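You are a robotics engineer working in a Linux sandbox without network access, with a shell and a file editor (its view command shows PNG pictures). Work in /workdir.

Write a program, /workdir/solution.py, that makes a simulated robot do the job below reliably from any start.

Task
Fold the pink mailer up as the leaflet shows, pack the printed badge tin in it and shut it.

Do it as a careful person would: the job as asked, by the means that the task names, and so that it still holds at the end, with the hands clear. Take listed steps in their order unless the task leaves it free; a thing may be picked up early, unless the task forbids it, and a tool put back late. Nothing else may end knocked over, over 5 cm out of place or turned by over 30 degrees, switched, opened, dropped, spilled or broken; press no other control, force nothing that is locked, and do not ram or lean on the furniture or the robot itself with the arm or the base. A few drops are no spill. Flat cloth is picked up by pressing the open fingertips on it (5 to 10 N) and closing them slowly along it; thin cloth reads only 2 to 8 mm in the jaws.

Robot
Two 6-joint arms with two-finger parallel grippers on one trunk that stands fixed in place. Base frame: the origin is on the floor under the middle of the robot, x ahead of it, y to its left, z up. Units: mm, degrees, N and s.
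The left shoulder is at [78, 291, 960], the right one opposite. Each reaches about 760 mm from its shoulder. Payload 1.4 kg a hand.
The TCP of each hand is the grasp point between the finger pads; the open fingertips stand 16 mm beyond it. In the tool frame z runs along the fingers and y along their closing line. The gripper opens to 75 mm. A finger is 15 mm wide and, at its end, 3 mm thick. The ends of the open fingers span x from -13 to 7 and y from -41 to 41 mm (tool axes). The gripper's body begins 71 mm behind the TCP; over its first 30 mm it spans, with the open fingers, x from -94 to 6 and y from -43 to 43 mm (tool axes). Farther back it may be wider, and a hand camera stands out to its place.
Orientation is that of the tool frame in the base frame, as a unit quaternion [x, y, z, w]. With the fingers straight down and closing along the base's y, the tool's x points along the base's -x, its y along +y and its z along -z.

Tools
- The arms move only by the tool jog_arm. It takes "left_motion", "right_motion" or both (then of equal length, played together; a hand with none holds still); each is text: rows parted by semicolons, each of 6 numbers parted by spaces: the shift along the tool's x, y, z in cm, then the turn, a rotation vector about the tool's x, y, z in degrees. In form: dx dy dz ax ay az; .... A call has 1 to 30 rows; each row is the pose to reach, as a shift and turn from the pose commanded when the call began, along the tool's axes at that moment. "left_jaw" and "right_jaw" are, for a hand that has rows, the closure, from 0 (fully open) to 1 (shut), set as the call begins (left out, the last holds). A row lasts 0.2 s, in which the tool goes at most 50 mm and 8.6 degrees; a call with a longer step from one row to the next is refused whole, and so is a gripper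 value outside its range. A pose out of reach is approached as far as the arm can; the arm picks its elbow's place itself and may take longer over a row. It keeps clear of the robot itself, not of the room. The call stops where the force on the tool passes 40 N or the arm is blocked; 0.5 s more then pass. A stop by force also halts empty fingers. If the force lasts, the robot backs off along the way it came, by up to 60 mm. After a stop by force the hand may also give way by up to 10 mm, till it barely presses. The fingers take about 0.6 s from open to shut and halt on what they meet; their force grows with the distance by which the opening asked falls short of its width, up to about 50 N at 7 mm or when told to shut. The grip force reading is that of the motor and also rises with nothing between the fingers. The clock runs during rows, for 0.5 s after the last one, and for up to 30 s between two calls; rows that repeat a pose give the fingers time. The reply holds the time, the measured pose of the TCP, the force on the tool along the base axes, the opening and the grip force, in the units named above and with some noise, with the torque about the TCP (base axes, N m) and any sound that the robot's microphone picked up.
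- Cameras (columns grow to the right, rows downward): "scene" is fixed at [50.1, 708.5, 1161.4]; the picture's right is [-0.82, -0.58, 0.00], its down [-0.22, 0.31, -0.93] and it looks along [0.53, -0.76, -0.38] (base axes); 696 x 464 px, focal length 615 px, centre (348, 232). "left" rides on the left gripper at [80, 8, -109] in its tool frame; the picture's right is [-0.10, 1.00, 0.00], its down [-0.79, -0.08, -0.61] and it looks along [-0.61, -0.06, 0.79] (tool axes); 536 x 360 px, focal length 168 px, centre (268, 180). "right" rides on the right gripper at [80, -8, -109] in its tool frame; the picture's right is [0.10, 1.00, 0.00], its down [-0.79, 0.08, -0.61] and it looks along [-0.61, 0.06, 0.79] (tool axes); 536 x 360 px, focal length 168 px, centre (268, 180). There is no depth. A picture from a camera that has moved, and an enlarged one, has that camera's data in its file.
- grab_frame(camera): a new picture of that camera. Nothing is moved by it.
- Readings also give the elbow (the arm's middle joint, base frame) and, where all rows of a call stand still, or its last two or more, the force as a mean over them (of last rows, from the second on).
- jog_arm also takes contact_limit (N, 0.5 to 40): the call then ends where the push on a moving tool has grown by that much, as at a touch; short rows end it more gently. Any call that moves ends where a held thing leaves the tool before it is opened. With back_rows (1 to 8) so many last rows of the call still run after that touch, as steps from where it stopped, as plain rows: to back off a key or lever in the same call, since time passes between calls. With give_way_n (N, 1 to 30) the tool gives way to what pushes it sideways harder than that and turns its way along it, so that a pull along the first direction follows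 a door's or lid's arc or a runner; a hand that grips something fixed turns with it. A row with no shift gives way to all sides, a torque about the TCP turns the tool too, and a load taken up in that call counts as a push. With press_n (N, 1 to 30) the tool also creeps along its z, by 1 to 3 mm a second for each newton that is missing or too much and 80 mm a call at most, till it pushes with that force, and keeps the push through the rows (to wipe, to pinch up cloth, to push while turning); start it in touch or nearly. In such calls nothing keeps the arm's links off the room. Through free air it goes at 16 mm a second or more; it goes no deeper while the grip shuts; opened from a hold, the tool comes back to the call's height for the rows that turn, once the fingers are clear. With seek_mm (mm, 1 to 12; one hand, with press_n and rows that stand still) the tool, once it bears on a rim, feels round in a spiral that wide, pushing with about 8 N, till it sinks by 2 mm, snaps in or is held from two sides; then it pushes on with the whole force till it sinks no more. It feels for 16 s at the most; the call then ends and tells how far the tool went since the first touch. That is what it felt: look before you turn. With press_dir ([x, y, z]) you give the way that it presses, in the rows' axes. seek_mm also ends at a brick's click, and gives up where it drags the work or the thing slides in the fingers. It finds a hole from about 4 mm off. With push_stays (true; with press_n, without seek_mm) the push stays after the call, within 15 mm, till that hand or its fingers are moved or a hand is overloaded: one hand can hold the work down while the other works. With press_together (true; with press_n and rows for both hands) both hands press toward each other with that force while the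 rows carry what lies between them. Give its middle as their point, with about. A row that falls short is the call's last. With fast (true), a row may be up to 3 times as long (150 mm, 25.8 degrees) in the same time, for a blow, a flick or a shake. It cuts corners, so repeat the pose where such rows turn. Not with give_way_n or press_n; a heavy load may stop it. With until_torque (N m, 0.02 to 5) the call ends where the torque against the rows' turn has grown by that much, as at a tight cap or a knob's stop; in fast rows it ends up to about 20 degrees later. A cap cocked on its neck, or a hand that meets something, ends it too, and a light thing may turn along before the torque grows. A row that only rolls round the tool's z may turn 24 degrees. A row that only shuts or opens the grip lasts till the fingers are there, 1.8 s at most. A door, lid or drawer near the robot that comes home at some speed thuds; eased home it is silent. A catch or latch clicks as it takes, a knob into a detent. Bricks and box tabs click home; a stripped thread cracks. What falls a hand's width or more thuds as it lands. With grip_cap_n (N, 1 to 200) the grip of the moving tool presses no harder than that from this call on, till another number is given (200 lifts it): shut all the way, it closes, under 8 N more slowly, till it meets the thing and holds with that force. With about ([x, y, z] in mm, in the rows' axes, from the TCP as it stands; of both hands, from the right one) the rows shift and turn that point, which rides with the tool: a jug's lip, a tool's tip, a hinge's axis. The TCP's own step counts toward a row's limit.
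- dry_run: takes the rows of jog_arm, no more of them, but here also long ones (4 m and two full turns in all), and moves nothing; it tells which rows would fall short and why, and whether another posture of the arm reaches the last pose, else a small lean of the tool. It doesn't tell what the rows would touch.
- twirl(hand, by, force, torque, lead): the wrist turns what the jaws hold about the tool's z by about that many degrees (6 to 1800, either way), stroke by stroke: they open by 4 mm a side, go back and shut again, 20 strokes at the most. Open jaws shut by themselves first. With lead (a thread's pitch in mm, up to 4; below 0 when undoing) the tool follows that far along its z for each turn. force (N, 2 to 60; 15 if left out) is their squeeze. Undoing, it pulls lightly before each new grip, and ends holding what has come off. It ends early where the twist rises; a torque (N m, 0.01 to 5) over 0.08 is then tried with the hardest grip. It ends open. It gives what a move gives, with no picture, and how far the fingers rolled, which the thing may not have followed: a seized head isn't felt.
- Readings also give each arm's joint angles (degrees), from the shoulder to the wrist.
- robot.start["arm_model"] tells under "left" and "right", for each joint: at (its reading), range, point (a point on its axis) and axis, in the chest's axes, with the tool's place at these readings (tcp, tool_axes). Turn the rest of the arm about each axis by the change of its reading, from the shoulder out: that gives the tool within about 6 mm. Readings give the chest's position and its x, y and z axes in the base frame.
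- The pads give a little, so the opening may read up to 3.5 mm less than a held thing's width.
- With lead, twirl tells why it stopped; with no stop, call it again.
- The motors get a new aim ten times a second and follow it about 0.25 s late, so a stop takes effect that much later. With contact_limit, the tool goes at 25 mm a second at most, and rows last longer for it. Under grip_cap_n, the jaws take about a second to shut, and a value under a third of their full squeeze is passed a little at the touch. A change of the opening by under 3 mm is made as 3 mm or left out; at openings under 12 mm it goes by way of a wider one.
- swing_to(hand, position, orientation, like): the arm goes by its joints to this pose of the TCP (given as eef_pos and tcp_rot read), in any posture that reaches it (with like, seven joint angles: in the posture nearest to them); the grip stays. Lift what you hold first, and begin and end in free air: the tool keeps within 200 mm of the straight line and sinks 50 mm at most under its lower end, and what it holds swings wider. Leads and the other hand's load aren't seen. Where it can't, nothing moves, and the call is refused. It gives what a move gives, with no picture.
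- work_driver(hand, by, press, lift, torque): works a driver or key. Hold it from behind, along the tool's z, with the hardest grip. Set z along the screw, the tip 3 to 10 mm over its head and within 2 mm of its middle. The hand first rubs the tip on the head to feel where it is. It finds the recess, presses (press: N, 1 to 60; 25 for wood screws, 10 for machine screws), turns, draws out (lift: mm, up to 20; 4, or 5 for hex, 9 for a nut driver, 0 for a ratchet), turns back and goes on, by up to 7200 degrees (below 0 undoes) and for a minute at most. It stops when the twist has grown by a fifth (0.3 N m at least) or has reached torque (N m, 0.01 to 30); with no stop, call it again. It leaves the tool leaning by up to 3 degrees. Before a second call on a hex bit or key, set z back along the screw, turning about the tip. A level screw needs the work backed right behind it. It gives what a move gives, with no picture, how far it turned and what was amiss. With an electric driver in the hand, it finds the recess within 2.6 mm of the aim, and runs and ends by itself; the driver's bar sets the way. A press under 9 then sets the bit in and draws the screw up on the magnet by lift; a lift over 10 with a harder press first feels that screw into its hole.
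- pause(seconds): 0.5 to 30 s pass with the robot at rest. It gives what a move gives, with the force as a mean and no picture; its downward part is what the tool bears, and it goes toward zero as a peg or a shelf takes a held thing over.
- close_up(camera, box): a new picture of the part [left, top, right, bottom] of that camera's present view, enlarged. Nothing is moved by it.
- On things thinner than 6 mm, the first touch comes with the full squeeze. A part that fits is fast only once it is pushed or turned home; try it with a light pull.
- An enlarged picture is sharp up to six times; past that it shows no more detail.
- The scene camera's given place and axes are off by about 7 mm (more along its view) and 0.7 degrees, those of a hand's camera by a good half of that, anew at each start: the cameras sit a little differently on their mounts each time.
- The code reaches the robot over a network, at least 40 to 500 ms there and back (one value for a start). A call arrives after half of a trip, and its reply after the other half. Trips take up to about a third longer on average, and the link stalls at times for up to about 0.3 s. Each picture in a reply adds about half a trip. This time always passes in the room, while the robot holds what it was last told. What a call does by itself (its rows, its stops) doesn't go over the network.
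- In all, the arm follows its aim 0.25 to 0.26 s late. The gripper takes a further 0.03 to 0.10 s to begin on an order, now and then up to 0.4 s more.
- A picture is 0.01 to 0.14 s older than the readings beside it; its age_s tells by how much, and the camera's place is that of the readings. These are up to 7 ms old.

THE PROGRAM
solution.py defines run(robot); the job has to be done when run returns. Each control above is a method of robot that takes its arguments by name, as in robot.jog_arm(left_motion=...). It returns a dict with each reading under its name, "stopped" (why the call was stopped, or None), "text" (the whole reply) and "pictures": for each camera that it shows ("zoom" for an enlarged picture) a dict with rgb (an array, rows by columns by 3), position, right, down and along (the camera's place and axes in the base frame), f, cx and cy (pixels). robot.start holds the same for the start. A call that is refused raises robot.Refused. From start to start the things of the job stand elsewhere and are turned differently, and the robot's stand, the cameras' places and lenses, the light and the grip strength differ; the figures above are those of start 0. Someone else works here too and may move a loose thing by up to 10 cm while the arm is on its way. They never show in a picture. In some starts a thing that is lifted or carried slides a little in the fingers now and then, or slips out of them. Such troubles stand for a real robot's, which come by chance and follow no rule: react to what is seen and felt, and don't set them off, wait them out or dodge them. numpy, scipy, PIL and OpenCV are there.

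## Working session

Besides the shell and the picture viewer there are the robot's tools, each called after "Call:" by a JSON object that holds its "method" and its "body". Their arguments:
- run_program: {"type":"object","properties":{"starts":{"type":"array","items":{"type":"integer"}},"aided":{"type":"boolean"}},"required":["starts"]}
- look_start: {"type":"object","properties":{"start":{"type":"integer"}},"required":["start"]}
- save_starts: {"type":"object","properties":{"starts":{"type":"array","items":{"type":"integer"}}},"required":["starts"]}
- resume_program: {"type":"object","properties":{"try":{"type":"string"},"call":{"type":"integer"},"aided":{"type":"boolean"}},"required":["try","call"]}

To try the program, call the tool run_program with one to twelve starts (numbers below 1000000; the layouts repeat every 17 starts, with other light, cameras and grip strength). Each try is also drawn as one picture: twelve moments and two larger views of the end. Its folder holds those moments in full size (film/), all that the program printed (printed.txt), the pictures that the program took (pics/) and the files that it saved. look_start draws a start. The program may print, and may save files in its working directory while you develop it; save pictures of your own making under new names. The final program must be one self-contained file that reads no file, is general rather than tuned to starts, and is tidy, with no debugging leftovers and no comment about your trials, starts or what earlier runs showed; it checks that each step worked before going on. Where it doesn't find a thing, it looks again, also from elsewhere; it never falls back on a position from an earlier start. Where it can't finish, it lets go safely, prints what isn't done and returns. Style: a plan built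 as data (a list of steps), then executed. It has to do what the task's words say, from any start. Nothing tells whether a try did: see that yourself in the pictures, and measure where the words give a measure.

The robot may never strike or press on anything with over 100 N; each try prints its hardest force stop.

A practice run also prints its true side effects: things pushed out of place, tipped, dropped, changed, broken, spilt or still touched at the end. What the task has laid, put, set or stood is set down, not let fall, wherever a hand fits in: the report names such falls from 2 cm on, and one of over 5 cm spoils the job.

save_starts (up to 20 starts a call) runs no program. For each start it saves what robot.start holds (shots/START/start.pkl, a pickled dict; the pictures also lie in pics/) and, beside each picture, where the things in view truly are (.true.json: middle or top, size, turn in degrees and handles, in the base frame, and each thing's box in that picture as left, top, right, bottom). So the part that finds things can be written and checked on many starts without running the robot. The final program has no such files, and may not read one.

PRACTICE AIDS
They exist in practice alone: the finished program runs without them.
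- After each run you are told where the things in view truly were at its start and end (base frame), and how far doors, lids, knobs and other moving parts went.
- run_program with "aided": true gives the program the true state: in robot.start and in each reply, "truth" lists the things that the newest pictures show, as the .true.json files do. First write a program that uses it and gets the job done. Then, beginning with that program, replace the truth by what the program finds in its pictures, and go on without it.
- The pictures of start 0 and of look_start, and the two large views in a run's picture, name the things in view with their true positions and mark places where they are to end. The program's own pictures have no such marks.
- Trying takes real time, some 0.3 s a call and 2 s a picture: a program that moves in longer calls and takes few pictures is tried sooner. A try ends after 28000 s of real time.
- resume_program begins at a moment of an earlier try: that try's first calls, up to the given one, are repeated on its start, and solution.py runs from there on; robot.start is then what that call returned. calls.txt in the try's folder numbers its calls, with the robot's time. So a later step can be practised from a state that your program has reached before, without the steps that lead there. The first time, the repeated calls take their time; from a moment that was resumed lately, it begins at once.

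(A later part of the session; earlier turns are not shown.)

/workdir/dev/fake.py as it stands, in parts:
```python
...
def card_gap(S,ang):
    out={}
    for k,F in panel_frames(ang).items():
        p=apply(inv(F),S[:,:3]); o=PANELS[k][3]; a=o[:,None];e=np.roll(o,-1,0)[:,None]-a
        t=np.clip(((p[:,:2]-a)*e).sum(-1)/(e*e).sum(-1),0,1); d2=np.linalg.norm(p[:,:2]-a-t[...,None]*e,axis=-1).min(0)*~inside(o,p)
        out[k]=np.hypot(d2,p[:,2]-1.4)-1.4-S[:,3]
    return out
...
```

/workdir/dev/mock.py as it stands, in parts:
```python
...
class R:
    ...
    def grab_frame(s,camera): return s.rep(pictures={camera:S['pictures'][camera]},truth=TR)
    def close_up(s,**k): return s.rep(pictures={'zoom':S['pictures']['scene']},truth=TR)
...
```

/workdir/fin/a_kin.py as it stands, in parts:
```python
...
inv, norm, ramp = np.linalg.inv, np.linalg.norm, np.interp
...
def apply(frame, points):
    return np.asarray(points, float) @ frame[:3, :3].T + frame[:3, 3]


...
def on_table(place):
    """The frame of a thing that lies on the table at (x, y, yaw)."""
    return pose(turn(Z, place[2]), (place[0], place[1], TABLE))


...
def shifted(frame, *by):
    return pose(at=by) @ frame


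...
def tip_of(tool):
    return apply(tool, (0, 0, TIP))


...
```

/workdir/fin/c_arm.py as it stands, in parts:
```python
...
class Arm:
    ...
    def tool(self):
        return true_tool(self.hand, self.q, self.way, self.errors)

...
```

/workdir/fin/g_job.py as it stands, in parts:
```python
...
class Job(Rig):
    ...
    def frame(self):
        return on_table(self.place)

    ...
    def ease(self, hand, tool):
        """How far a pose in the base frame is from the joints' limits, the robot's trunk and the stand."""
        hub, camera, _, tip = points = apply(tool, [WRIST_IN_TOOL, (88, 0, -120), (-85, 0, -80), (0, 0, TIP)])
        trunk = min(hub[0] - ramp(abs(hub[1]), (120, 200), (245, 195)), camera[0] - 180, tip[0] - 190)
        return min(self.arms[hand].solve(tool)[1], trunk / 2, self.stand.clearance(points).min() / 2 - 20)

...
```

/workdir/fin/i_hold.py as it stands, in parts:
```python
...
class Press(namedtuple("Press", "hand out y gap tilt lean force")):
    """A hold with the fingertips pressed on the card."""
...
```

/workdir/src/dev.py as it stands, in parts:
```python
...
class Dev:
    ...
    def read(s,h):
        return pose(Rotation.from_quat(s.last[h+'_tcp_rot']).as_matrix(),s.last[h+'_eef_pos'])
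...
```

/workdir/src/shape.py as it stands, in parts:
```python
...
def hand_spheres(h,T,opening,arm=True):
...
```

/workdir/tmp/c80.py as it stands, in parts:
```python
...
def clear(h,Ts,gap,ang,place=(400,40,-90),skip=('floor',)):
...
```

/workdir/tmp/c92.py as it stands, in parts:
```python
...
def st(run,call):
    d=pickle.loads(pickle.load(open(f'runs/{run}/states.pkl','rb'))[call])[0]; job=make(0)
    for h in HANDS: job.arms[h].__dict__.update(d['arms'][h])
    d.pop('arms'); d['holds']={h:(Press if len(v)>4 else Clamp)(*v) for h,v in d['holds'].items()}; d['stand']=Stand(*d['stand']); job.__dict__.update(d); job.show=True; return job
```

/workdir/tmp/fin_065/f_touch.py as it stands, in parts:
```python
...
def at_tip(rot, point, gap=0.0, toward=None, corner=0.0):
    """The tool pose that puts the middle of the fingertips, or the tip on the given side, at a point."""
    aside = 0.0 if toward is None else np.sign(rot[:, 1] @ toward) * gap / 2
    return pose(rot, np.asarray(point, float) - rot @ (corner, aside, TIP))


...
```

View /workdir/tmp/v.png

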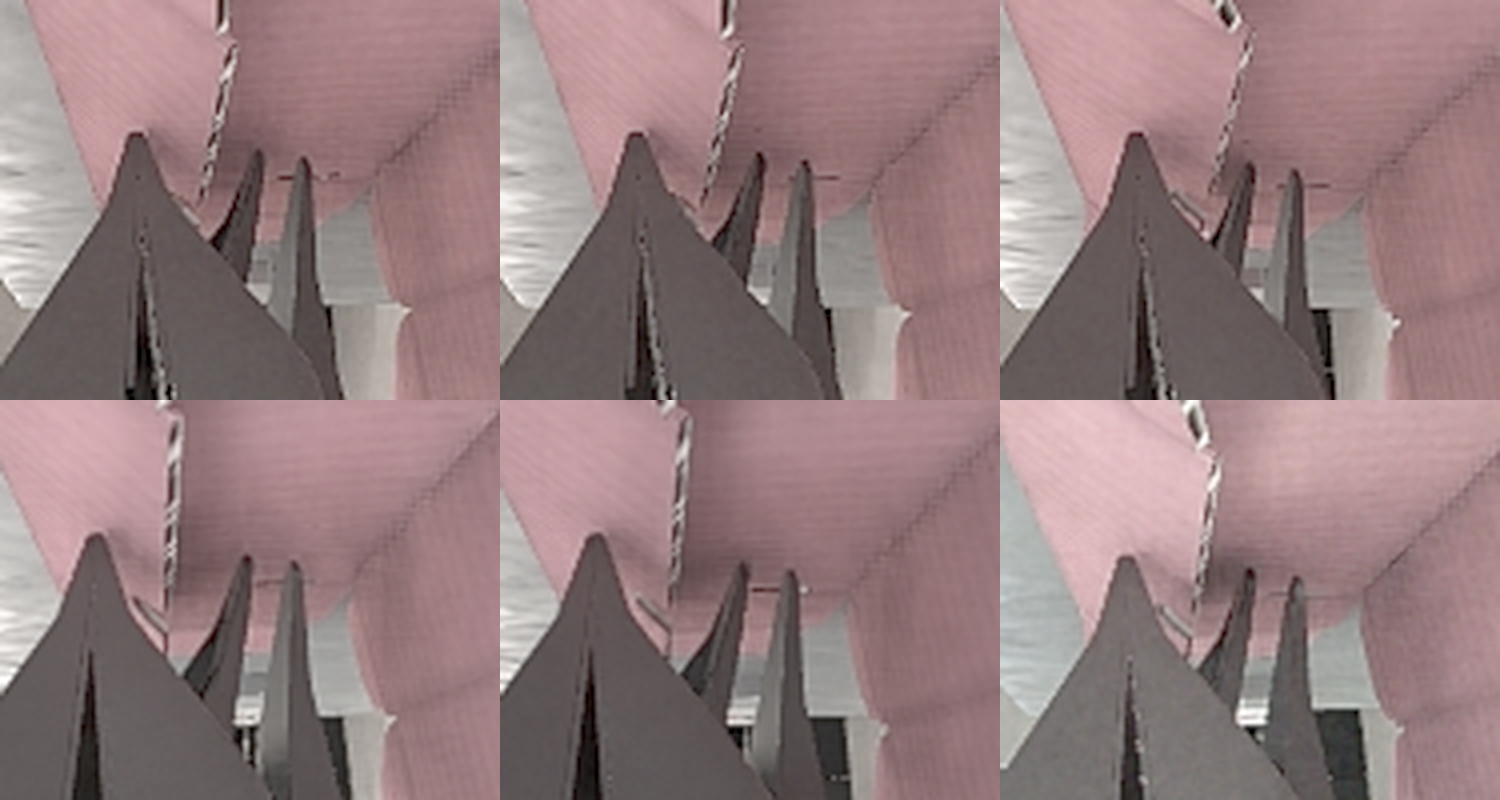

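```bash
cd /workdir && cat fin/f_touch.py; sed -n 95,165p fin/a_kin.py; cat tmp/c80.py tmp/c92.py; cat dev/ang.sh dev/odd.py
```

```text
# ---------------------------------------------------------------- tool poses in the mailer's frame

UPRIGHT = np.array([[0.0, -1, 0], [-1, 0, 0], [0, 0, -1]])


def attitude(hand, tilt=0.0, lean=0.0, spin=0.0):
    """Tool axes: the wrist tilted to the hand's side and leant to the front, the camera spun from the front outward."""
    return turn(X, lean) @ turn(Y, OUT[hand] * tilt) @ turn(Z, OUT[hand] * spin) @ UPRIGHT


def at_tip(rot, point, gap=0.0, toward=None, corner=0.0):
    """The tool pose that puts the middle of the fingertips, or the tip on the given side, at a point."""
    aside = 0.0 if toward is None else np.sign(rot[:, 1] @ toward) * gap / 2
    return pose(rot, np.asarray(point, float) - rot @ (corner, aside, TIP))


def stance(hand, out, y, z, tilt, lean, spin):
    return at_tip(attitude(hand, tilt, lean, spin), (OUT[hand] * out, y, z))


def touch(panels, angles, spot, rot, length):
    """The tool pose at which the shut fingers' last part just touches the outside of panels that lie in one plane."""
    frame = panel_frames(angles)[panels[0]]
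    tool, finger = at_tip(rot, apply(frame, (*spot, 0))), finger_points(length)
    points = apply(inv(frame) @ tool, np.vstack([finger, finger * (1, -1, 1)]))
    over = np.any([inside(PANELS[name].outline, points) for name in panels], 0)
    return shifted(tool, *-points[over, 2].max(initial=0.0) * frame[:3, 2])


def astride(panel, angles, spot, rot):
    """The tool pose, as near to an attitude as can be, with the fingertips on either side of a spot of a panel."""
    frame = panel_frames(angles)[panel]
    across = frame[:3, 2] * np.sign(frame[:3, 2] @ rot[:, 1])
    along = unit(rot[:, 2] - across * (across @ rot[:, 2]))
    return at_tip(np.column_stack([np.cross(across, along), across, along]), apply(frame, (*spot, BOARD / 2)))


def riding(panel, angles, tool):
    """Gives, for any crease angles, the pose of a tool that is fixed to a panel as it is at these."""
    grip = inv(panel_frames(angles)[panel]) @ tool
    return lambda later: panel_frames(later)[panel] @ grip



def arm_points(hand, q):
    """Shoulder, elbow, the two wrist points and the tool pose at six joint angles."""
    s = SIDE[hand]
    rot = turn(Z, -s * q[0])
    shoulder = np.array([60, 300 * s, 960]) + 20 * rot[:, 0]
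    rot = rot @ turn(Y, q[1])
    elbow = shoulder + UPPER_ARM * rot[:, 2]
    rot = rot @ turn(Y, q[2] - 90)
    wrist = elbow + rot @ [245, 0, 60]
    rot = rot @ turn(Y, q[3] - 90)
    hub = wrist - WRIST_LINK * rot[:, 2]
    rot = rot @ turn(X, s * (q[4] - 90)) @ turn(Z, s * q[5]) @ HAND_DOWN
    return shoulder, elbow, wrist, hub, pose(rot, hub - rot @ WRIST_IN_TOOL)


def joints(hand, tool):
    """Joint angles that give a tool pose, and their least distance from a limit."""
    s = SIDE[hand]
    hub = apply(tool, WRIST_IN_TOOL) - [60, 300 * s, 960]
    azimuth = math.degrees(math.atan2(hub[1], hub[0]))
    m = turn(Z, -azimuth) @ tool[:3, :3] @ HAND_DOWN
    pitch, lean, roll = math.atan2(m[0, 2], m[2, 2]), -math.asin(np.clip(m[1, 2], -1, 1)), math.atan2(m[1, 0], m[1, 1])
    out = math.hypot(hub[0], hub[1]) - 20 + WRIST_LINK * math.sin(pitch)
    up = hub[2] + WRIST_LINK * math.cos(pitch)
    lacking = math.hypot(out, up) - (UPPER_ARM + FOREARM - 2)
    bend = math.acos(np.clip((out ** 2 + up ** 2 - UPPER_ARM ** 2 - FOREARM ** 2) / (2 * UPPER_ARM * FOREARM), -1, 1))
    lift = math.atan2(out, up) - math.atan2(FOREARM * math.sin(bend), UPPER_ARM + FOREARM * math.cos(bend))
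    elbow = bend + FOREARM_RISE
    q = np.degrees([0, lift, elbow, pitch - lift - elbow + math.pi, s * lean + math.pi / 2, s * roll])
    q[0] = -s * azimuth
    q[3] = (q[3] + 180) % 360 - 180
    return q, min((q - JOINT_RANGE[:, 0]).min(), (JOINT_RANGE[:, 1] - q).min(), -lacking / 2)


def jacobian(hand, q, in_tool=(0, 0, TIP)):
    """How far a point of the tool moves for a radian of each joint; a row for each joint."""
    s = SIDE[hand]
    shoulder, elbow, wrist, hub, tool = arm_points(hand, q)
    across = turn(Z, -s * q[0])[:, 1]
    axes = np.array([-s * Z, across, across, across, s * np.cross(across, unit(wrist - hub)), -s * tool[:3, 2]])
    return np.cross(axes, apply(tool, in_tool) - np.array([(60, 300 * s, 960), shoulder, elbow, wrist, hub, hub]))


def finger_points(length, step=2.0):
    """Points on the last part of a shut finger, in the tool's frame."""
    depth = np.arange(0, length + 0.1, step)
    back, thick = ramp(depth, (0, 49, 78), (-6, -48, -94)), ramp(depth, (0, 27, 70), (1.8, 6.7, 22))
    return np.vstack([np.c_[6 + (back - 6) * along, thick * out, TIP - depth]
                      for along, out in ((0, 0), (0, 1), (0.25, 1), (0.5, 1), (0.75, 0.8), (1, 0.6), (1, 0))])


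def arm_balls(hand, tool, gap):
    """Balls (x, y, z, radius) that roughly fill a hand and its arm."""
    balls = []
    for depth in (2, 7, 13, 20, 28, 38, 50, 62, 74):
        back, radius = ramp(depth, (0, 49, 78), (-4, -44, -84)), ramp(depth, (0, 27, 70), (4, 6, 15))
        balls += [(x, s * (gap / 2 + radius - 3), TIP - depth, radius)
                  for x in steps(7 - radius, back, 14) for s in (-1, 1)]
    balls += [(x, y, -82, 15) for x in steps(-82, -6, 20) for y in steps(-36, 36, 16)]
    balls += [(-44, 0, z, 36) for z in (-115, -140, -166)]
    balls += [(x, 8 * SIDE[hand], -122, 9) for x in (0, 15, 30, 45, 60)] + [(88, 8 * SIDE[hand], -120, 22)]
    balls = np.array(balls, float)
    balls[:, :3] = apply(tool, balls[:, :3])
    q = joints(hand, tool)[0]
    _, elbow, wrist, hub, _ = arm_points(hand, q)
    motor = hub + 50 * np.cross(turn(Z, -SIDE[hand] * q[0])[:, 1], unit(wrist - hub))
    links = [np.linspace(a, b, n) for a, b, n in ((motor, hub, 3), (hub, wrist, 3), (wrist, elbow, 7))]
    return np.vstack([balls, np.insert(np.vstack(links), 3, 37, axis=1)])


import sys; sys.argv=['x']; __name__='x'
exec(open('dev/fake.py').read())
def clear(h,Ts,gap,ang,place=(400,40,-90),skip=('floor',)):
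    F=on_table(place); best={}
    for T in Ts:
        S=hand_spheres(h,F@T,gap); S[:,:3]=apply(inv(F),S[:,:3])
        for k,d in card_gap(S,ang).items():
            if k in skip: continue
            j=d.argmin()
            if d[j]<best.get(k,(99,))[0]: best[k]=(d[j],nm(j))
    return ' '.join(f'{k}:{v[1]}={v[0]:.0f}' for k,v in best.items() if v[0]<15)
exec(open('tmp/c80.py').read())
def st(run,call):
    d=pickle.loads(pickle.load(open(f'runs/{run}/states.pkl','rb'))[call])[0]; job=make(0)
    for h in HANDS: job.arms[h].__dict__.update(d['arms'][h])
    d.pop('arms'); d['holds']={h:(Press if len(v)>4 else Clamp)(*v) for h,v in d['holds'].items()}; d['stand']=Stand(*d['stand']); job.__dict__.update(d); job.show=True; return job
#!/bin/bash
# ang.sh RUN first last [grep] : compact look lines between steps
for R in $(ls -dv /workdir/runs/$1_*); do echo -n "${R##*start}: "; sed -n "/STEP $2 /,/STEP $(($3+1)) /p" $R/log.txt | grep -E "${4:-look|STEP}" | sed -E 's/\. / /g; s/\.\]/]/g; s/ +/ /g; s/\[ /[/g; s/^\[[0-9]+\] //; s/STEP ([0-9]+) .*/S\1/; s/look\[[^]]*\] \[[^]]*\] (err \[[^]]*\])?/|/; s/ (lfe|rfe|lbe|rbe)=[-0-9]+(\([-0-9]+\))?//g' | cut -c1-110 | tr '\n' ' ' | sed -E 's/ +/ /g'; echo; done
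"""odd.py RUN : what was unusual in each start"""
import sys,glob,re,collections
runs=sorted(glob.glob(f'/workdir/runs/{sys.argv[1]}_*'),key=lambda r:int(r.split('start')[1])); D={}
for r in runs:
    d=D[r.split('start')[1]]=collections.defaultdict(list); s=-1
    for l in open(r+'/log.txt'):
        m=re.search(r'STEP (\d+)',l)
        if m: s=int(m[1]); d[s]
        else: d[s].append(re.sub(r' +',' ',l.strip().replace('. ',' ').replace('.]',']')).replace('[ ','['))
n=lambda ls:sum(' look' in l for l in ls)
usual={s:collections.Counter(n(d[s]) for d in D.values() if s in d).most_common(1)[0][0] for s in {s for d in D.values() for s in d}}
for k,d in D.items():
    print('==',k,d[max(d)][-1][:100] if d[max(d)] else '')
    for s,ls in d.items():
        if s>4 and n(ls)>usual[s] : print('  S%d looks:'%s,' | '.join(re.sub(r'.*look\[.*?\] \[.*?\]( err \[.*?\])?','',l)[:60] for l in ls if ' look' in l))
        for l in ls:
            m=re.search(r'aim.* err \[(.*?)\]',l); big=m and sum(float(x)**2 for x in m[1].split())>float(sys.argv[2] if len(sys.argv)>2 else 20)**2
            if re.search(r'SETBACK|REFUSED|CRASH|TILT|thud|crack|look\[[^]]*,',l) or big: print('  S%d'%s,l[:140])
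```

```bash
cd /workdir && for d in runs/06[568]_start*; do echo -n "${d#runs/} "; awk '/STEP 11/{f=1} /STEP 13/{f=0} f&&/look|SETB|STEP 12/' $d/log.txt | sed 's/^\[[0-9]*\] *//; s/look\[[^]]*\]//; s/\[[^]]*\] err//; s/STEP 12.*/ >> /' | tr -d '.' | tr -s ' ' | tr '\n' '|' | cut -c1-190; echo; done | grep -v '^$'
```

```text
065_start18  [-6 -6 -0] lfe=3| >> | [-6 -7 -0] front=87 lfe=-7 rfe=-15|
065_start19  [-3 -1 0] front=50 lfe=3| >> | [-3 -1 0] front=89 lfe=-26 rfe=-26|
065_start20  [-0 4 0] front=50 lfe=3| >> | [0 3 1] front=88 lfe=-9 rfe=-17|
065_start21  [-0 -2 -0] front=50 lfe=3| >> | [-1 -2 -0] front=87 lfe=-5 rfe=-13|
065_start23  [ 4 -6 -0] front=50 lfe=3| >> | [ 5 -6 -0] front=89 lfe=-26 rfe=-28|
065_start24  [-15 8 1] front=49 lfe=4| >> | [-15 7 1] front=86 lfe=-4 rfe=-12 rw=-4(0)|
065_start25  [ 6 -2 -1] lfe=3| >> | [ 6 -3 -0] front=89 lfe=-24 rfe=-28|
065_start26  [ 1 -2 -0] front=50 lfe=3| >> | [ 2 -2 0] front=90 lfe=-23 rfe=-28|
065_start28 SETBACK flatten_ear+16 stopped in row 1 (right hand): the force on the tool passed its limit at 40 N (the readings are from after the stop); the commanded pose is now the measured one| [ 5 -
065_start31  [9 0 0] front=50 lfe=4| >> | [10 0 0] front=88 lfe=-17 rfe=-22|
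065_start32 SETBACK flatten_ear+16 stopped in row 1 (right hand): the force on the tool passed its limit at 40 N (the readings are from after the stop); the commanded pose is now the measured one| [ 7 1
065_start33 SETBACK flatten_ear+16 stopped in row 1 (right hand): the force on the tool passed its limit at 40 N (the readings are from after the stop); the commanded pose is now the measured one| [ 8 -
066_start19  [-2 -1 0] front=50 lfe=4| >> | [-3 -2 0] front=88 lfe=-18 rfe=-21|
066_start34  [ 5 -1 0] front=50 lfe=4| >> | [ 5 -2 -0] front=87 lfe=-8 rfe=-15|
066_start36  [-3 1 0] lfe=3| >> | [-3 1 0] front=88 lfe=-15 rfe=-19|
066_start38 
066_start39  [-0 -2 0] lfe=3| >> | [ 1 -1 -0] front=87 lfe=-13 rfe=-20|
066_start40  [ 5 -7 -0] lfe=3| >> | [ 5 -7 -0] front=90 lfe=-30 rfe=-32|
066_start44  [-4 1 -0] front=50 lfe=4| >> | [-4 0 -0] front=87 lfe=-6 rfe=-13|
066_start45  [6 0 0] front=50 lfe=4| >> | [ 5 1 -0] front=88 lfe=-10 rfe=-20|
066_start46  [-3 1 0] lfe=3| >> | [-3 1 0] front=88 lfe=-8 rfe=-15|
066_start47  [ 6 2 -0] lfe=3| >> | [ 6 2 -0] front=86 lfe=-5 rfe=-13|
066_start49  [ 6 -0 0] front=50 lfe=3| >> | [ 6 -0 0] front=87 lfe=-10 rfe=-18|
066_start50  [ 7 0 -0] front=50 lfe=3| >> | [ 8 -0 -0] front=90 lfe=-31 rfe=-31|
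068_start51  [ 5 -1 -0] lfe=3| >> | [ 5 -1 0] front=90 lfe=-25 rfe=-26|
068_start54  [-1 4 1] lfe=4| >> | [-1 4 1] front=88 lfe=-8 rfe=-16 rw=-4(0)|
068_start65  [7 1 0] front=50 lfe=4| >> | [7 1 0] front=85 lfe=-3 rfe=-9|
```

```bash
cd /workdir && cat > tmp/c100.py <<'E'
exec(open('tmp/c92.py').read())
for run,call in (('068_start65',211),('068_start51',221),('068_start54',255)):
    job=st(run,call); arm=job.arms['right']; B=inv(job.frame)
    T=B@arm.tool; A=B@arm.aim
    print(run,'tip',tip_of(T).round(1),'z',T[:3,2].round(2),'aim z',A[:3,2].round(2))
    T2=at_tip(T[:3,:3],tip_of(A))
    for a in (110,125,133,140,150):
        ang={'front':a,'back':84,'right back ear':-13}
        print(a,'| aim',clear('right',[A],13,ang),'| read',clear('right',[shifted(T,0,0,6)],13,ang),'| rot',clear('right',[T2],13,ang))
E
OMP_NUM_THREADS=1 python3 tmp/c100.py; grep -n "def hand_spheres" -A22 dev/fake.py src/shape.py | cut -c1-200 | head -40
```

```text
068_start65 tip [48. 15.  6.] z [-1.  0. -1.] aim z [-1.  0. -1.]
110 | aim front:fing=12 right front ear:fing=14 | read front:fing=15 | rot front:fing=12 right front ear:fing=14
125 | aim front:fing=5 right front ear:fing=8 | read front:fing=8 right front ear:fing=13 | rot front:fing=5 right front ear:fing=8
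133 | aim front:fing=3 right front ear:fing=8 | read front:fing=6 right front ear:fing=13 | rot front:fing=3 right front ear:fing=8
140 | aim front:fing=2 right front ear:fing=10 | read front:fing=5 right front ear:fing=14 | rot front:fing=2 right front ear:fing=10
150 | aim front:fing=2 right front ear:fing=13 | read front:fing=5 | rot front:fing=2 right front ear:fing=13
068_start51 tip [47. 15.  6.] z [-1.  0. -1.] aim z [-1.  0. -1.]
110 | aim front:fing=13 | read  | rot front:fing=13
125 | aim front:fing=6 right front ear:fing=9 | read front:fing=9 right front ear:fing=13 | rot front:fing=6 right front ear:fing=9
133 | aim front:fing=4 right front ear:fing=9 | read front:fing=7 right front ear:fing=13 | rot front:fing=4 right front ear:fing=9
140 | aim front:fing=2 right front ear:fing=10 | read front:fing=6 right front ear:fing=14 | rot front:fing=2 right front ear:fing=10
150 | aim front:fing=3 right front ear:fing=14 | read front:fing=6 | rot front:fing=3 right front ear:fing=14
068_start54 tip [48. 15.  6.] z [-1.  0. -1.] aim z [-1.  0. -1.]
110 | aim front:fing=13 right front ear:fing=15 | read  | rot front:fing=13 right front ear:fing=15
125 | aim front:fing=6 right front ear:fing=9 | read front:fing=9 right front ear:fing=13 | rot front:fing=6 right front ear:fing=9
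133 | aim front:fing=3 right front ear:fing=9 | read front:fing=6 right front ear:fing=13 | rot front:fing=3 right front ear:fing=9
140 | aim front:fing=2 right front ear:fing=10 | read front:fing=5 right front ear:fing=14 | rot front:fing=2 right front ear:fing=10
150 | aim front:fing=3 right front ear:fing=13 | read front:fing=5 | rot front:fing=3 right front ear:fing=13
src/shape.py:10:def hand_spheres(h,T,opening,arm=True):
src/shape.py-11-    s=SIDE[h]; f=FING+[0,opening/2,0,0]
src/shape.py-12-    P=list(f)+list(f*[1,-1,1,1])
src/shape.py-13-    P+=[(x,y,-80,9) for x in np.linspace(-85,-3,7) for y in np.linspace(-34,34,6)]
src/shape.py-14-    P+=[(-44,0,z,30) for z in (-105,-125,-145,-166)]
src/shape.py-15-    P+=[(x,8*s,-122,7) for x in range(-10,80,12)]+[(88,8*s,-120,18)]
src/shape.py-16-    P=np.array(P); P[:,:3]=apply(T,P[:,:3])
src/shape.py-17-    if not arm: return P
src/shape.py-18-    q=joints(h,T)[0]; sh,el,wr,hub,_=arm_points(h,q); ac=turn(Z,-s*q[0])[:,1]; fw=np.cross(ac,unit(wr-hub))
src/shape.py-19-    E=[(*(hub+fw*50),32),(*(hub+fw*25),30),(*((hub+wr)/2),33),(*wr,36)]+[(*(wr+(el-wr)*t),34) for t in (.15,.3,.45,.6,.8,1)]
src/shape.py-20-    return np.vstack([P,E])
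src/shape.py-21-def arms_gap(TL,gl,TR,gr):
src/shape.py-22-    a=hand_spheres('left',TL,gl);b=hand_spheres('right',TR,gr)
src/shape.py-23-    d=np.linalg.norm(a[:,None,:3]-b[None,:,:3],axis=-1)-a[:,None,3]-b[None,:,3]
src/shape.py-24-    return d.min(),np.unravel_index(d.argmin(),d.shape)
```

```bash
cd /workdir && cat > tmp/c101.py <<'E'
exec(open('tmp/c92.py').read())
def mins(T,gap,angs,keys):
    F=on_table((400,40,-88)); S=hand_spheres('right',F@T,gap); S[:,:3]=apply(inv(F),S[:,:3])
    return min(card_gap(S,a)[k].min() for a in angs for k in keys)
job=st('068_start65',211)
for p in [(45,18,13,38,11),(45,22,13,38,11),(45,24,13,38,11),(45,24,13,38,13),(45,26,13,38,14),(45,28,13,38,16),(45,30,13,38,18),(45,22,0,38,11),(45,24,13,32,11),(45,24,13,45,11),(50,24,13,45,9),(55,24,13,45,9),(45,34,13,38,20)]:
    T=Press('right',*p,26).tool(job)
    fr=mins(T,p[2],[{'front':a} for a in range(110,155,4)],['front','right front ear'])
    bk=[mins(T,p[2],[{'back':b,'right back ear':-10}],['back','lid','right wing','right back ear','tuck']) for b in (84,88,92)]
    print(p,'front %.1f'%fr,'back',np.round(bk,1),'ease %.0f'%job.ease('right',job.frame@T))
E
OMP_NUM_THREADS=1 python3 tmp/c101.py; for d in runs/06[56]_start*; do awk '/STEP 7/{f=1} /STEP 9/{f=0} f&&/look/' $d/log.txt | grep -o " back=[0-9]*" | tail -1 | tr -d '\n'; done
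```

```text
(45, 18, 13, 38, 11) front 4.0 back [18. 12.  2.] ease 57
(45, 22, 13, 38, 11) front 7.1 back [14.  8. -1.] ease 57
(45, 24, 13, 38, 11) front 8.8 back [12.  6. -2.] ease 57
(45, 24, 13, 38, 13) front 7.3 back [15.  9.  3.] ease 56
(45, 26, 13, 38, 14) front 8.1 back [15.  9.  3.] ease 56
(45, 28, 13, 38, 16) front 7.9 back [16. 10.  4.] ease 56
(45, 30, 13, 38, 18) front 7.7 back [16. 11.  5.] ease 56
(45, 22, 0, 38, 11) front 13.3 back [14.  8. -1.] ease 57
(45, 24, 13, 32, 11) front 10.0 back [ 14.   3. -11.] ease 57
(45, 24, 13, 45, 11) front 7.3 back [10.  5. -1.] ease 51
(50, 24, 13, 45, 9) front 8.8 back [ 8.  3. -2.] ease 50
(55, 24, 13, 45, 9) front 8.8 back [ 9.  4. -2.] ease 50
(45, 34, 13, 38, 20) front 8.6 back [12. 10.  4.] ease 55
 back=83 back=83 back=85 back=65 back=87 back=83 back=84 back=85 back=85 back=84 back=84 back=84 back=83 back=84 back=82 back=56 back=83 back=87 back=83 back=84 back=83 back=83 back=83 back=84
```

```bash
cd /workdir; cat > tmp/peek.py <<'E'
import numpy as np, pickle
from PIL import Image
def run(robot):
    s=robot.start; print(s['text'][:900])
    r=robot.grab_frame(camera='scene'); p=r['pictures']['scene']
    T={t['name']:t for t in r['truth']}
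    ims=[]
    d=np.array([400,0,800.])-p['position']; z=d@p['along']; w=230*p['f']/z
    u=np.clip(p['cx']+p['f']*(d@p['right'])/z,w,696-w); v=np.clip(p['cy']+p['f']*(d@p['down'])/z,w*2/3,464-w*2/3)
    ims.append(Image.fromarray(robot.close_up(camera='scene',box=[int(x) for x in (u-w,v-w*2/3,u+w,v+w*2/3)])['pictures']['zoom']['rgb']).resize((804,540)))
    for h in ('left','right'):
        r=robot.grab_frame(camera=h); T.update({t['name']:t for t in r['truth']})
        ims.append(Image.fromarray(robot.close_up(camera=h,box=[134,70,402,250])['pictures']['zoom']['rgb']).resize((804,540)))
    W=Image.new('RGB',(1608,1080))
    for i,m in enumerate(ims): W.paste(m,(804*(i%2),540*(i//2)))
    W.save('peek.png'); pickle.dump(({k:v for k,v in s.items() if k!='pictures'},T),open('peek.pkl','wb'))
    print({k[12:]:round(t['now']) for k,t in T.items() if 'now' in t})
E
cp tmp/peek.py solution.py; sed -n 205,328p runs/067_start54/calls.txt | awk '{printf "%s:%s:%s ",$1,$2,substr($4,1,1)}'
```

```text
205:458.9:j 206:460.5:j 207:464.5:j 208:464.5:g 209:469.1:j 210:469.1:g 211:472.6:j 212:475.0:j 213:476.8:j 214:478.4:j 215:480.0:j 216:481.6:j 217:483.2:j 218:484.8:j 219:487.4:j 220:488.6:j 221:492.8:j 222:492.9:g 223:497.3:j 224:497.4:g 225:499.8:j 226:503.4:j 227:504.8:j 228:506.2:j 229:508.4:j 230:509.8:j 231:513.0:j 232:517.4:j 233:520.6:j 234:522.1:j 235:523.8:j 236:527.9:j 237:528.0:g 238:532.5:j 239:532.7:g 240:536.3:j 241:538.5:j 242:540.1:j 243:541.7:j 244:543.3:j 245:544.9:j 246:546.5:j 247:548.1:j 248:549.7:j 249:551.3:j 250:552.9:j 251:554.7:j 252:556.5:j 253:558.3:j 254:560.1:j 255:561.9:j 256:565.7:j 257:566.9:j 258:571.0:j 259:571.1:g 260:575.6:j 261:575.7:g 262:579.5:j 263:581.8:j 264:583.5:j 265:585.0:j 266:586.6:j 267:588.2:j 268:589.8:j 269:591.4:j 270:593.2:j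 271:595.0:j 272:596.8:j 273:598.8:j 274:600.4:j 275:604.1:j 276:605.4:j 277:609.5:j 278:609.6:g 279:613.9:j 280:614.0:g 281:617.6:j 282:620.0:j 283:621.6:j 284:623.2:j 285:624.8:j 286:626.5:j 287:628.1:j 288:629.7:j 289:631.5:j 290:633.2:j 291:635.0:j 292:636.8:j 293:638.6:j 294:642.4:j 295:643.7:j 296:647.9:j 297:648.0:g 298:652.4:j 299:652.5:g 300:656.1:j 301:658.5:j 302:660.2:j 303:661.8:j 304:663.4:j 305:665.0:j 306:666.6:j 307:668.2:j 308:670.0:j 309:671.8:j 310:673.6:j 311:675.4:j 312:677.0:j 313:680.8:j 314:682.0:j 315:686.2:j 316:686.3:g 317:690.8:j 318:690.8:g 319:692.6:j 320:694.4:j 321:695.2:j 322:696.2:j 323:699.4:j 324:700.6:j 325:701.9:j 326:703.5:j 327:704.3:s 328:705.2:s 
```

Call:
{"method": "resume_program", "body": {"try": "067_start51", "call": 486, "aided": true}}

```text
start 51: the program ran to its end; ended at 1259 s after 6 calls; force stops 0; side effects: shop mailer front is still touched; picture: runs/069_start51/film.png
truly, at the start (base frame, mm): pink mailer middle [453.0, 84.0, 741.0], turned -43.0 degrees; printed badge tin middle [498.0, -179.0, 752.0], turned 51.0 degrees; pink mailer inside top [455.0, 87.0, 743.0], turned -43.0 degrees; pink mailer left front ear middle [313.0, 102.0, 741.0], turned to -0.0 degrees (shut 90.0, open 0.0); pink mailer left outer wall middle [365.0, 166.0, 741.0], turned to -0.0 degrees (shut 90.0, open 0.0); pink mailer left wall top middle [343.0, 186.0, 741.0], turned to 0.0 degrees (shut 90.0, open 0.0); pink mailer left inner wall middle [321.0, 206.0, 741.0], turned to 0.0 degrees (shut 90.0, open 0.0); pink mailer right front ear middle [481.0, -54.0, 741.0], turned to -0.0 degrees (shut 90.0, open 0.0); pink mailer front wall middle [396.0, 23.0, 741.0], turned to 0.0 degrees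 (shut 90.0, open 0.0); pink mailer left back ear middle [424.0, 222.0, 741.0], turned to 0.0 degrees (shut 90.0, open 0.0); pink mailer back wall middle [509.0, 145.0, 741.0], turned to -0.0 degrees (shut 90.0, open 0.0); pink mailer right outer wall middle [541.0, 2.0, 741.0], turned to -0.0 degrees (shut 90.0, open 0.0); pink mailer right wall top middle [563.0, -18.0, 741.0], turned to 0.0 degrees (shut 90.0, open 0.0); pink mailer right inner wall middle [584.0, -38.0, 741.0], turned to 0.0 degrees (shut 90.0, open 0.0); pink mailer left lid wing middle [491.0, 274.0, 741.0], turned to 0.0 degrees (shut 90.0, open 0.0); pink mailer lid middle [564.0, 205.0, 741.0], turned to -0.0 degrees (shut 90.0, open 0.0)
truly, at the end (base frame, mm): pink mailer middle [379.0, -35.0, 742.0], turned -95.0 degrees; printed badge tin middle [381.0, -34.0, 755.0], turned 85.0 degrees; pink mailer inside top [383.0, -35.0, 743.0], turned -95.0 degrees; pink mailer left front ear middle [356.0, 58.0, 767.0], turned to 89.5 degrees (shut 90.0, open 0.0); pink mailer front wall middle [323.0, -30.0, 768.0], turned to 90.0 degrees (shut 90.0, open 0.0); pink mailer right lid wing middle [427.0, -141.0, 851.0], turned to 1.1 degrees (shut 90.0, open 0.0); pink mailer left inner wall middle [387.0, 51.0, 768.0], turned to 89.3 degrees (shut 90.0, open 0.0); pink mailer left wall top middle [387.0, 55.0, 795.0], turned to 90.0 degrees (shut 90.0, open 0.0); pink mailer left outer wall middle [388.0, 58.0, 768.0], turned to 89.5 degrees (shut 90.0, open 0.0); pink mailer tuck flap middle [438.0, -40.0, 927.0], turned to -4.0 degrees (shut 90.0, open 0.0); pink mailer left lid wing middle [424.0, 42.0, 851.0], turned to 93.7 degrees (shut 90.0, open 0.0); pink mailer lid middle [436.0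, -40.0, 849.0], turned to -0.1 degrees (shut 90.0, open 0.0); pink mailer back wall middle [436.0, -40.0, 768.0], turned to 89.6 degrees (shut 90.0, open 0.0); pink mailer right wall top middle [371.0, -125.0, 795.0], turned to 89.9 degrees (shut 90.0, open 0.0); pink mailer right inner wall middle [371.0, -121.0, 769.0], turned to 89.3 degrees (shut 90.0, open 0.0); pink mailer right outer wall middle [371.0, -128.0, 768.0], turned to 89.5 degrees (shut 90.0, open 0.0)
truly, parts that move: pink mailer left front ear turns from 90 (shut) to 0 (open) degrees: -0 at the start, -55.3 to 171.8 on the way, 89.5 at the end; pink mailer left outer wall turns from 90 (shut) to 0 (open) degrees: -0 at the start, -9.8 to 90.5 on the way, 89.5 at the end; pink mailer left wall top turns from 90 (shut) to 0 (open) degrees: 0 at the start, 0 to 98.7 on the way, 90 at the end; pink mailer left inner wall turns from 90 (shut) to 0 (open) degrees: 0 at the start, 0 to 108.3 on the way, 89.3 at the end; pink mailer right front ear turns from 90 (shut) to 0 (open) degrees: -0 at the start, -55.2 to 172 on the way, 89.5 at the end; pink mailer front wall turns from 90 (shut) to 0 (open) degrees: 0 at the start, 0 to 154.2 on the way, 90 at the end; pink mailer left back ear turns from 90 (shut) to 0 (open) degrees: 0 at the start, -29.9 to 172 on the way, 89.5 at the end; pink mailer back wall turns from 90 (shut) to 0 (open) degrees: -0 at the start, -0 to 148.3 on the way, 89.6 at the end
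t: 1254.3
left_eef_pos: [325.8, 19.8, 782.8]
left_tcp_rot: [0.686, 0.629, -0.273, 0.244]
left_wrist_force: [0.8, 2.5, 15.9]
left_mean force: [-0.07, 2.82, 15.18]
left_wrist_torque: [-0.18, 0.01, -0.06]
left_finger_gap: 2.6
left_finger_force: 49.8
left_joint angles: [36.0, 28.0, 0.0, 125.2, 1.7, 54.0, -50.6]
left_elbow: [176.0, 214.9, 1192.8]
right_eef_pos: [445.5, -143.7, 911.9]
right_tcp_rot: [-0.627, 0.709, 0.19, 0.26]
right_wrist_force: [0.0, -0.7, 1.5]
right_mean force: [0.35, -0.58, 1.37]
right_wrist_torque: [0.0, 0.05, 0.03]
right_finger_gap: 0.0
right_finger_force: 38.2
right_joint angles: [14.1, 20.3, 0.0, 98.9, 41.9, 56.9, -63.2]
right_elbow: [168.0, -273.1, 1208.2]
right joints allow a turn about the tool's z of: [190.0, -50.0]
chest position: [-0.0, 0.2, 959.9]
chest axes: [[1.0, 0.0, 0.0002], [0.0, 1.0, -0.0001], [-0.0002, 0.0001, 1.0]]
{'left front ear': 90, 'front wall': 90, 'right lid wing': 1, 'left inner wall': 89, 'left wall top': 90, 'left outer wall': 90, 'left back ear': 90, 'tuck flap': -4, 'left lid wing': 94, 'lid': 0, 'back wall': 90, 'right wall top': 90, 'right front ear': 90, 'right inner wall': 89, 'right back ear': 90, 'right outer wall': 90}
```

View /workdir/runs/069_start51/peek.png

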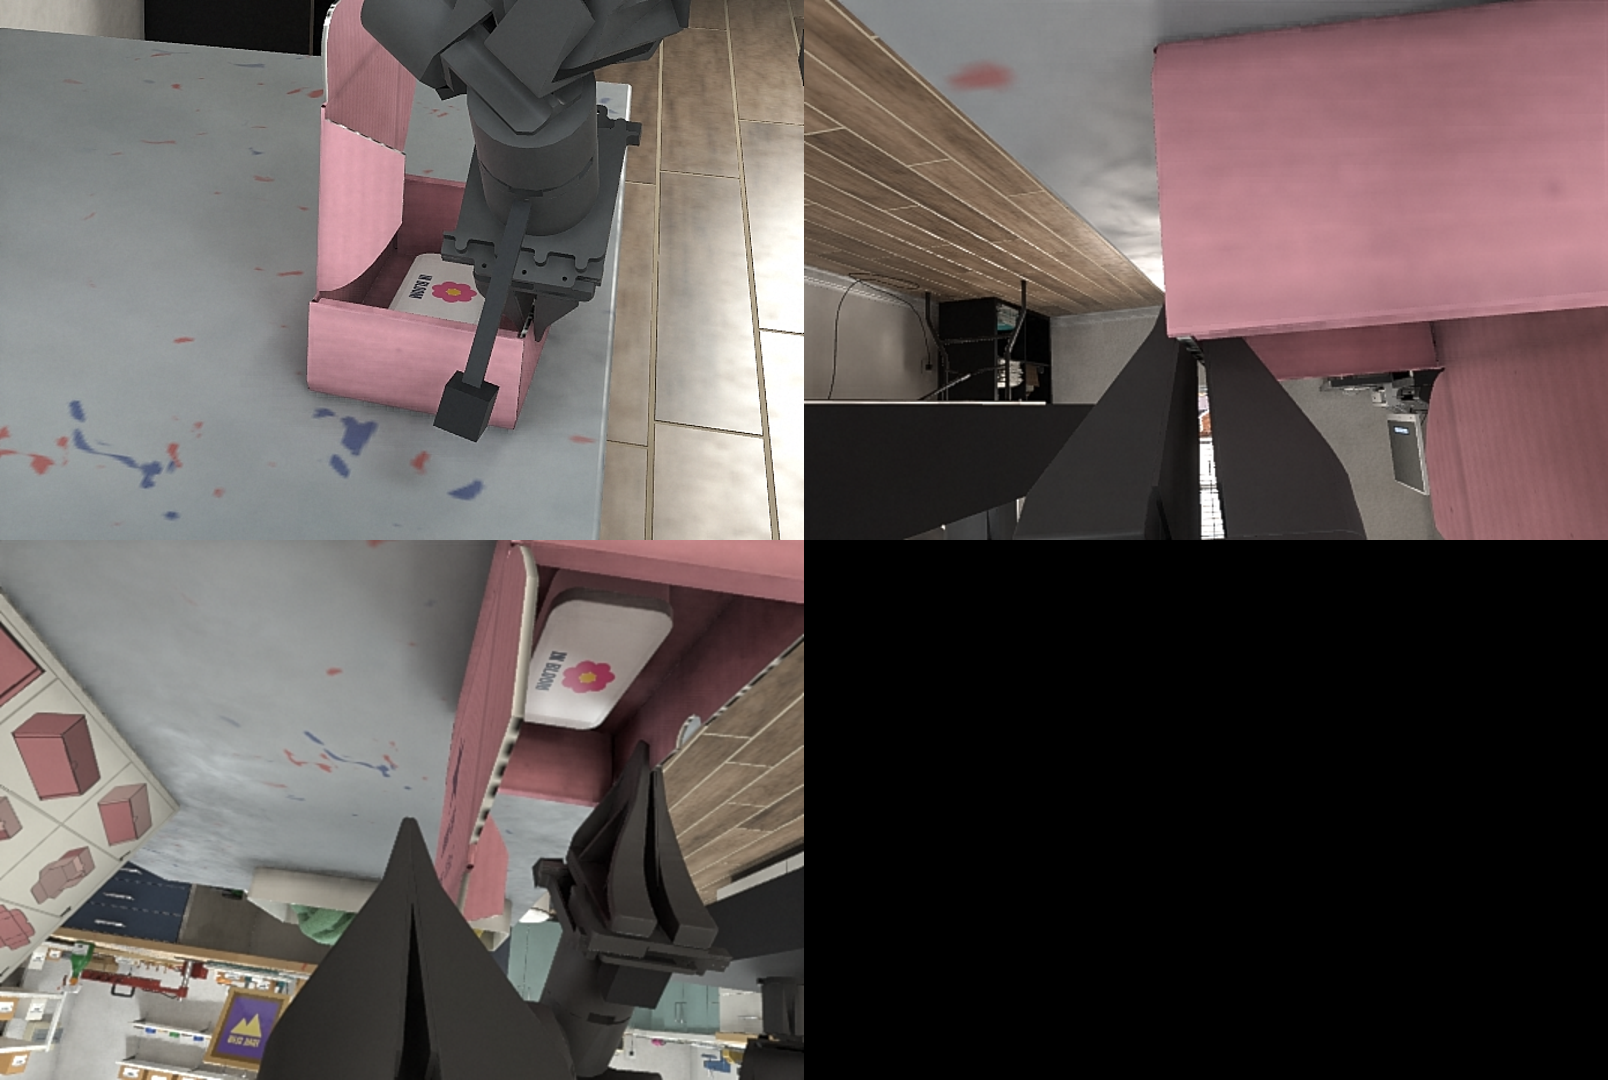

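```bash
cd /workdir && cp tmp/final_067.py solution.py; cat fin/d_see.py
```

```text
# ---------------------------------------------------------------- seeing the mailer

DIRECTIONS = 16
Rim = namedtuple("Rim", "panel point round pixel normal weight")


def sample(image, pixels):
    pixels = pixels.astype(np.float32)
    return cv2.remap(image, pixels[..., 0], pixels[..., 1], cv2.INTER_LINEAR, borderMode=cv2.BORDER_REPLICATE)


def nearest_drop(level, strength, pixels, normals, reach):
    """How far along each normal the picture falls most steeply, and how steeply by the second measure."""
    along = np.arange(-reach - 1.5, reach + 1.6, 0.5)
    lines = pixels[:, None] + normals[:, None] * along[:, None]
    drop, steep = (values[:, :-2] - values[:, 2:] for values in (sample(level, lines), sample(strength, lines)))
    along = along[1:-1]
    peaks = (steep >= np.roll(steep, 1, 1)) & (steep >= np.roll(steep, -1, 1)) & (abs(along) <= reach)
    best = (np.minimum(steep, 0.08) * peaks * np.exp(-(along / reach) ** 2)).argmax(1)
    rows = np.arange(len(best))
    share = np.clip(drop - 0.4 * drop[rows, best, None], 1e-9, None) * (abs(along - along[best, None]) < 1.6)
    return share @ along / share.sum(1), (steep * peaks)[rows, best]


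class View:
    """A picture with its camera's pose, its pinkness, and where the hands hide things."""

    def __init__(self, picture, camera, balls):
        self.camera, self.f = camera, picture["f"]
        self.centre = np.array([picture["cx"], picture["cy"]]) - 0.5
        self.rgb = cv2.GaussianBlur(picture["rgb"].astype(np.float32), (0, 0), 0.7)
        self.size = np.array(self.rgb.shape[1::-1])
        red, green, blue = cv2.split(self.rgb)
        self.tint = red + 0.7 * blue - 1.7 * green
        self.pink = self.tint / (red + 25)
        self.free = self.depth_of_balls(apply(inv(camera), balls[:, :3]), balls[:, 3])
        self.to_edge = self.edge_distances()

    def depth_of_balls(self, centres, radii):
        centres, radii = (v[norm(centres, axis=1) > radii + 20] for v in (centres, radii))
        rays = unit(self.rays(np.mgrid[1.5:self.size[0]:4, 1.5:self.size[1]:4].T))
        reach = rays @ centres.T
        met = (reach > 0) & (norm(centres, axis=1) ** 2 - reach ** 2 < radii ** 2)
        depth = np.where(met, (reach - radii) * rays[..., 2:], 1e4).min(-1).astype(np.float32)
        return cv2.resize(cv2.erode(depth, None), self.size, interpolation=cv2.INTER_NEAREST)

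    def edge_distances(self):
        """For each direction, the distance from each pixel to a place where pink ends in that direction."""
        dx, dy = (cv2.Sobel(self.pink, cv2.CV_32F, *order) for order in ((1, 0), (0, 1)))
        edge = cv2.Canny((dx * 1000).astype(np.int16), (dy * 1000).astype(np.int16), 140, 220, L2gradient=True) > 0
        edge &= cv2.dilate(self.pink, np.ones((5, 5))) > 0.1
        way = np.arctan2(-dy, -dx) * DIRECTIONS / math.tau
        off = [abs((way - k + DIRECTIONS / 2) % DIRECTIONS - DIRECTIONS / 2) > 1.1 for k in range(DIRECTIONS)]
        return np.array([cv2.distanceTransform((other | ~edge).astype(np.uint8), cv2.DIST_L2, 3) for other in off])

    def rays(self, pixels):
        return np.insert((pixels - self.centre) / self.f, 2, 1, axis=-1)

    def pixels(self, local):
        return local[..., :2] / np.maximum(local[..., 2:], 1) * self.f + self.centre

    def cells(self, local):
        """Row and column of points given in the camera's frame, and which of them are in plain view."""
        pixels = self.pixels(local)
        column, row = np.moveaxis(np.clip(pixels + 0.5, 0, self.size - 1).astype(int), -1, 0)
        shown = (pixels > 2).all(-1) & (pixels < self.size - 3).all(-1)
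        return row, column, shown & (local[..., 2] > 20) & (local[..., 2] < self.free[row, column])

    def rim(self, frames, chosen=True):
        """The points of the mailer's rims at which pink should be seen to end; frames are in the camera's frame."""
        back = inv(frames)
        eyes = back[:, :3, 3]
        eye = eyes[RIM_PANEL]
        point = RIM + np.outer(np.where(RIM_CUT, eye[:, 2] > BOARD / 2, 0.5), BOARD * Z)
        local = carried(frames, RIM_PANEL, point)
        keep = chosen & self.cells(local)[2] & (abs(unit(eye - point)[:, 2]) > 0.08)
        panel, way, cut, point, local, eye = (v[keep] for v in (RIM_PANEL, RIM_WAY, RIM_CUT, point, local, eye))
        pixel = self.pixels(local)
        run = self.pixels(carried(frames, panel, point + way)) - pixel
        normal = unit(run)[:, ::-1] * (-1, 1) * np.sign(eye[:, 2:] - BOARD / 2)
        band = ((self.pixels(carried(frames, panel, point * (1, 1, -1) + BOARD * Z)) - pixel) * normal).sum(1)
        scale = self.f / local[:, 2]

        def depth_of_card(pixels):
            rays = self.rays(pixels) @ frames[:, :3, :3]
            depth = (BOARD / 2 - eyes[:, 2:]) / (rays[..., 2] + 1e-9)
            number = np.arange(len(frames))[:, None]
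            met = (panel_at(eyes[:, None] + rays * depth[..., None]) == number) & (depth > 0) & (panel != number)
            return np.where(met, depth, np.inf).min(0)

        here, beyond = (depth_of_card(pixel + normal * out[:, None]) for out in (-scale, 1 + 3 * scale))
        keep = (np.minimum(here, beyond) > local[:, 2] + np.where(cut, 1, -3)) & (np.isinf(beyond) | (band > 0.9))
        weight = np.minimum(1, 2 * norm(run, axis=1)) * np.where(cut, 1, 0.6)
        return Rim(*(v[keep] for v in (panel, point, ~cut * scale * BOARD / 2, pixel, normal, weight)))

    def on_edges(self, local, normals, slack):
        row, column, shown = self.cells(local)
        way = np.round(np.arctan2(normals[:, 1], normals[:, 0]) * DIRECTIONS / math.tau).astype(int)
        slack = 1 + slack * self.f / np.maximum(local[..., 2], 20)
        return shown / (1 + (self.to_edge[way, row, column].clip(max=99) / slack) ** 2)

    def agreement(self, frames, slack):
        """How well a mailer with its panels at these frames explains the picture."""
        frames = inv(self.camera) @ frames
        rim, covered = self.rim(frames), np.zeros(self.pink.shape, np.uint8)
        for frame, outline in zip(frames, OUTLINES):
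            cv2.fillPoly(covered, [np.int32(self.pixels(apply(frame, outline)) * 8)], 1, shift=3)
        pink = np.clip((self.pink[(covered > 0) & (self.free > 5000)] - 0.1) / 0.04, -1, 1)
        found = self.on_edges(carried(frames, rim.panel, rim.point), rim.normal, slack)
        return rim.weight @ (found - 0.35) + 0.04 * pink.sum()

    def match(self, frames, reach, chosen=True):
        """The rim's points moved to where the picture shows them, and the share of them that it shows."""
        rim = self.rim(frames, chosen)
        if not len(rim.panel):
            return rim, 0.0
        out, steep = nearest_drop(self.tint, self.pink, rim.pixel + rim.normal * rim.round[:, None], rim.normal, reach)
        found = steep > 0.02
        return Rim(*(v[found] for v in rim._replace(pixel=rim.pixel + rim.normal * out[:, None]))), found.mean()

    def misses(self, frames, rim):
        return ((self.pixels(carried(frames, rim.panel, rim.point)) - rim.pixel) * rim.normal).sum(1) * rim.weight


def robust_step(misses, x, prior, spread, scale):
    """One Gauss-Newton step that heeds outliers little; also gives the information matrix."""
    now = misses(x)
    slope = np.array([misses(x + nudge) - now for nudge in 0.01 * np.eye(len(x))]).T / 0.01
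    step = np.zeros(len(x))
    for _ in range(4):
        weighted = slope.T / (scale ** 2 + (now + slope @ step) ** 2) / 4
        information = weighted @ slope + np.diag(spread ** -2.0)
        step = -np.linalg.solve(information, weighted @ now + (x - prior) / spread ** 2)
    return x + step, information


def refine_mailer(views, place, angles):
    """Fits the mailer's place and crease angles to the rims; also gives the share of the rims that is seen."""
    count = 3 + len(CREASES)
    x = prior = np.r_[place, [angles[name] for name in CREASES], np.zeros(6 * len(views))]
    spread = np.r_[6, 6, 3, np.full(len(CREASES), 3), np.tile([0.6] * 3 + [0.2] * 3, len(views))]

    def frames(x):
        world = standing(x[:3], dict(zip(CREASES, x[3:count])))
        return [inv(view.camera @ from_six(six)) @ world for view, six in zip(views, x[count:].reshape(-1, 6))]

    for reach in (7, 5, 4, 3, 2, 2):
        rims, shares = zip(*(view.match(local, reach) for view, local in zip(views, frames(x))))
        x, _ = robust_step(lambda x: np.concatenate(
            [view.misses(local, rim) for view, local, rim in zip(views, frames(x), rims)]), x, prior, spread, reach / 5)
    found = np.array([len(rim.panel) for rim in rims])
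    return x[:3], dict(zip(CREASES, x[3:count])), found.sum() / max((found / np.maximum(shares, 0.01)).sum(), 40)


def search_place(views, place, angles, span, step):
    """The place, up to so far from a given one, at which the mailer's rims best meet the pictures' edges."""
    shifts = np.array(list(itertools.product(np.arange(-span, span + 1, step), repeat=2)))
    yaws = np.arange(-span / 4, span / 4 + 0.1, step / 2)
    frames, score = standing(place, angles), 0
    for view in views:
        rim = view.rim(inv(view.camera) @ frames)
        points = carried(frames, rim.panel, rim.point) - (*place[:2], 0)
        moved = np.insert(shifts + place[:2], 2, 0, axis=1)[:, None]
        score = score + np.array([view.on_edges(apply(inv(view.camera), points @ turn(Z, yaw).T + moved),
                                                rim.normal, step * 0.6) @ rim.weight for yaw in yaws])
    yaw, shift = np.unravel_index(score.argmax(), score.shape)
    return place + np.r_[shifts[shift], yaws[yaw]]


def fit_mailer(views, place, angles, unsure, span=24):
    """Finds the mailer near a place. Unsure holds lists of options, each of which gives some creases' angles."""
    expected, angles = angles, dict(angles)

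    def merit(option):
        frames = standing(place, {**angles, **option})
        surprise = sum(abs(angle - expected[crease]) for crease, angle in option.items())
        return sum(view.agreement(frames, 2.5) for view in views) - min(surprise / 8, 2.5)

    place = refine_mailer(views, search_place(views, place, angles, span, 4 if span < 50 else 8), angles)[0]
    for options in unsure * min(len(unsure), 2):
        angles.update(max(options, key=merit))
    return refine_mailer(views, place, angles)
```

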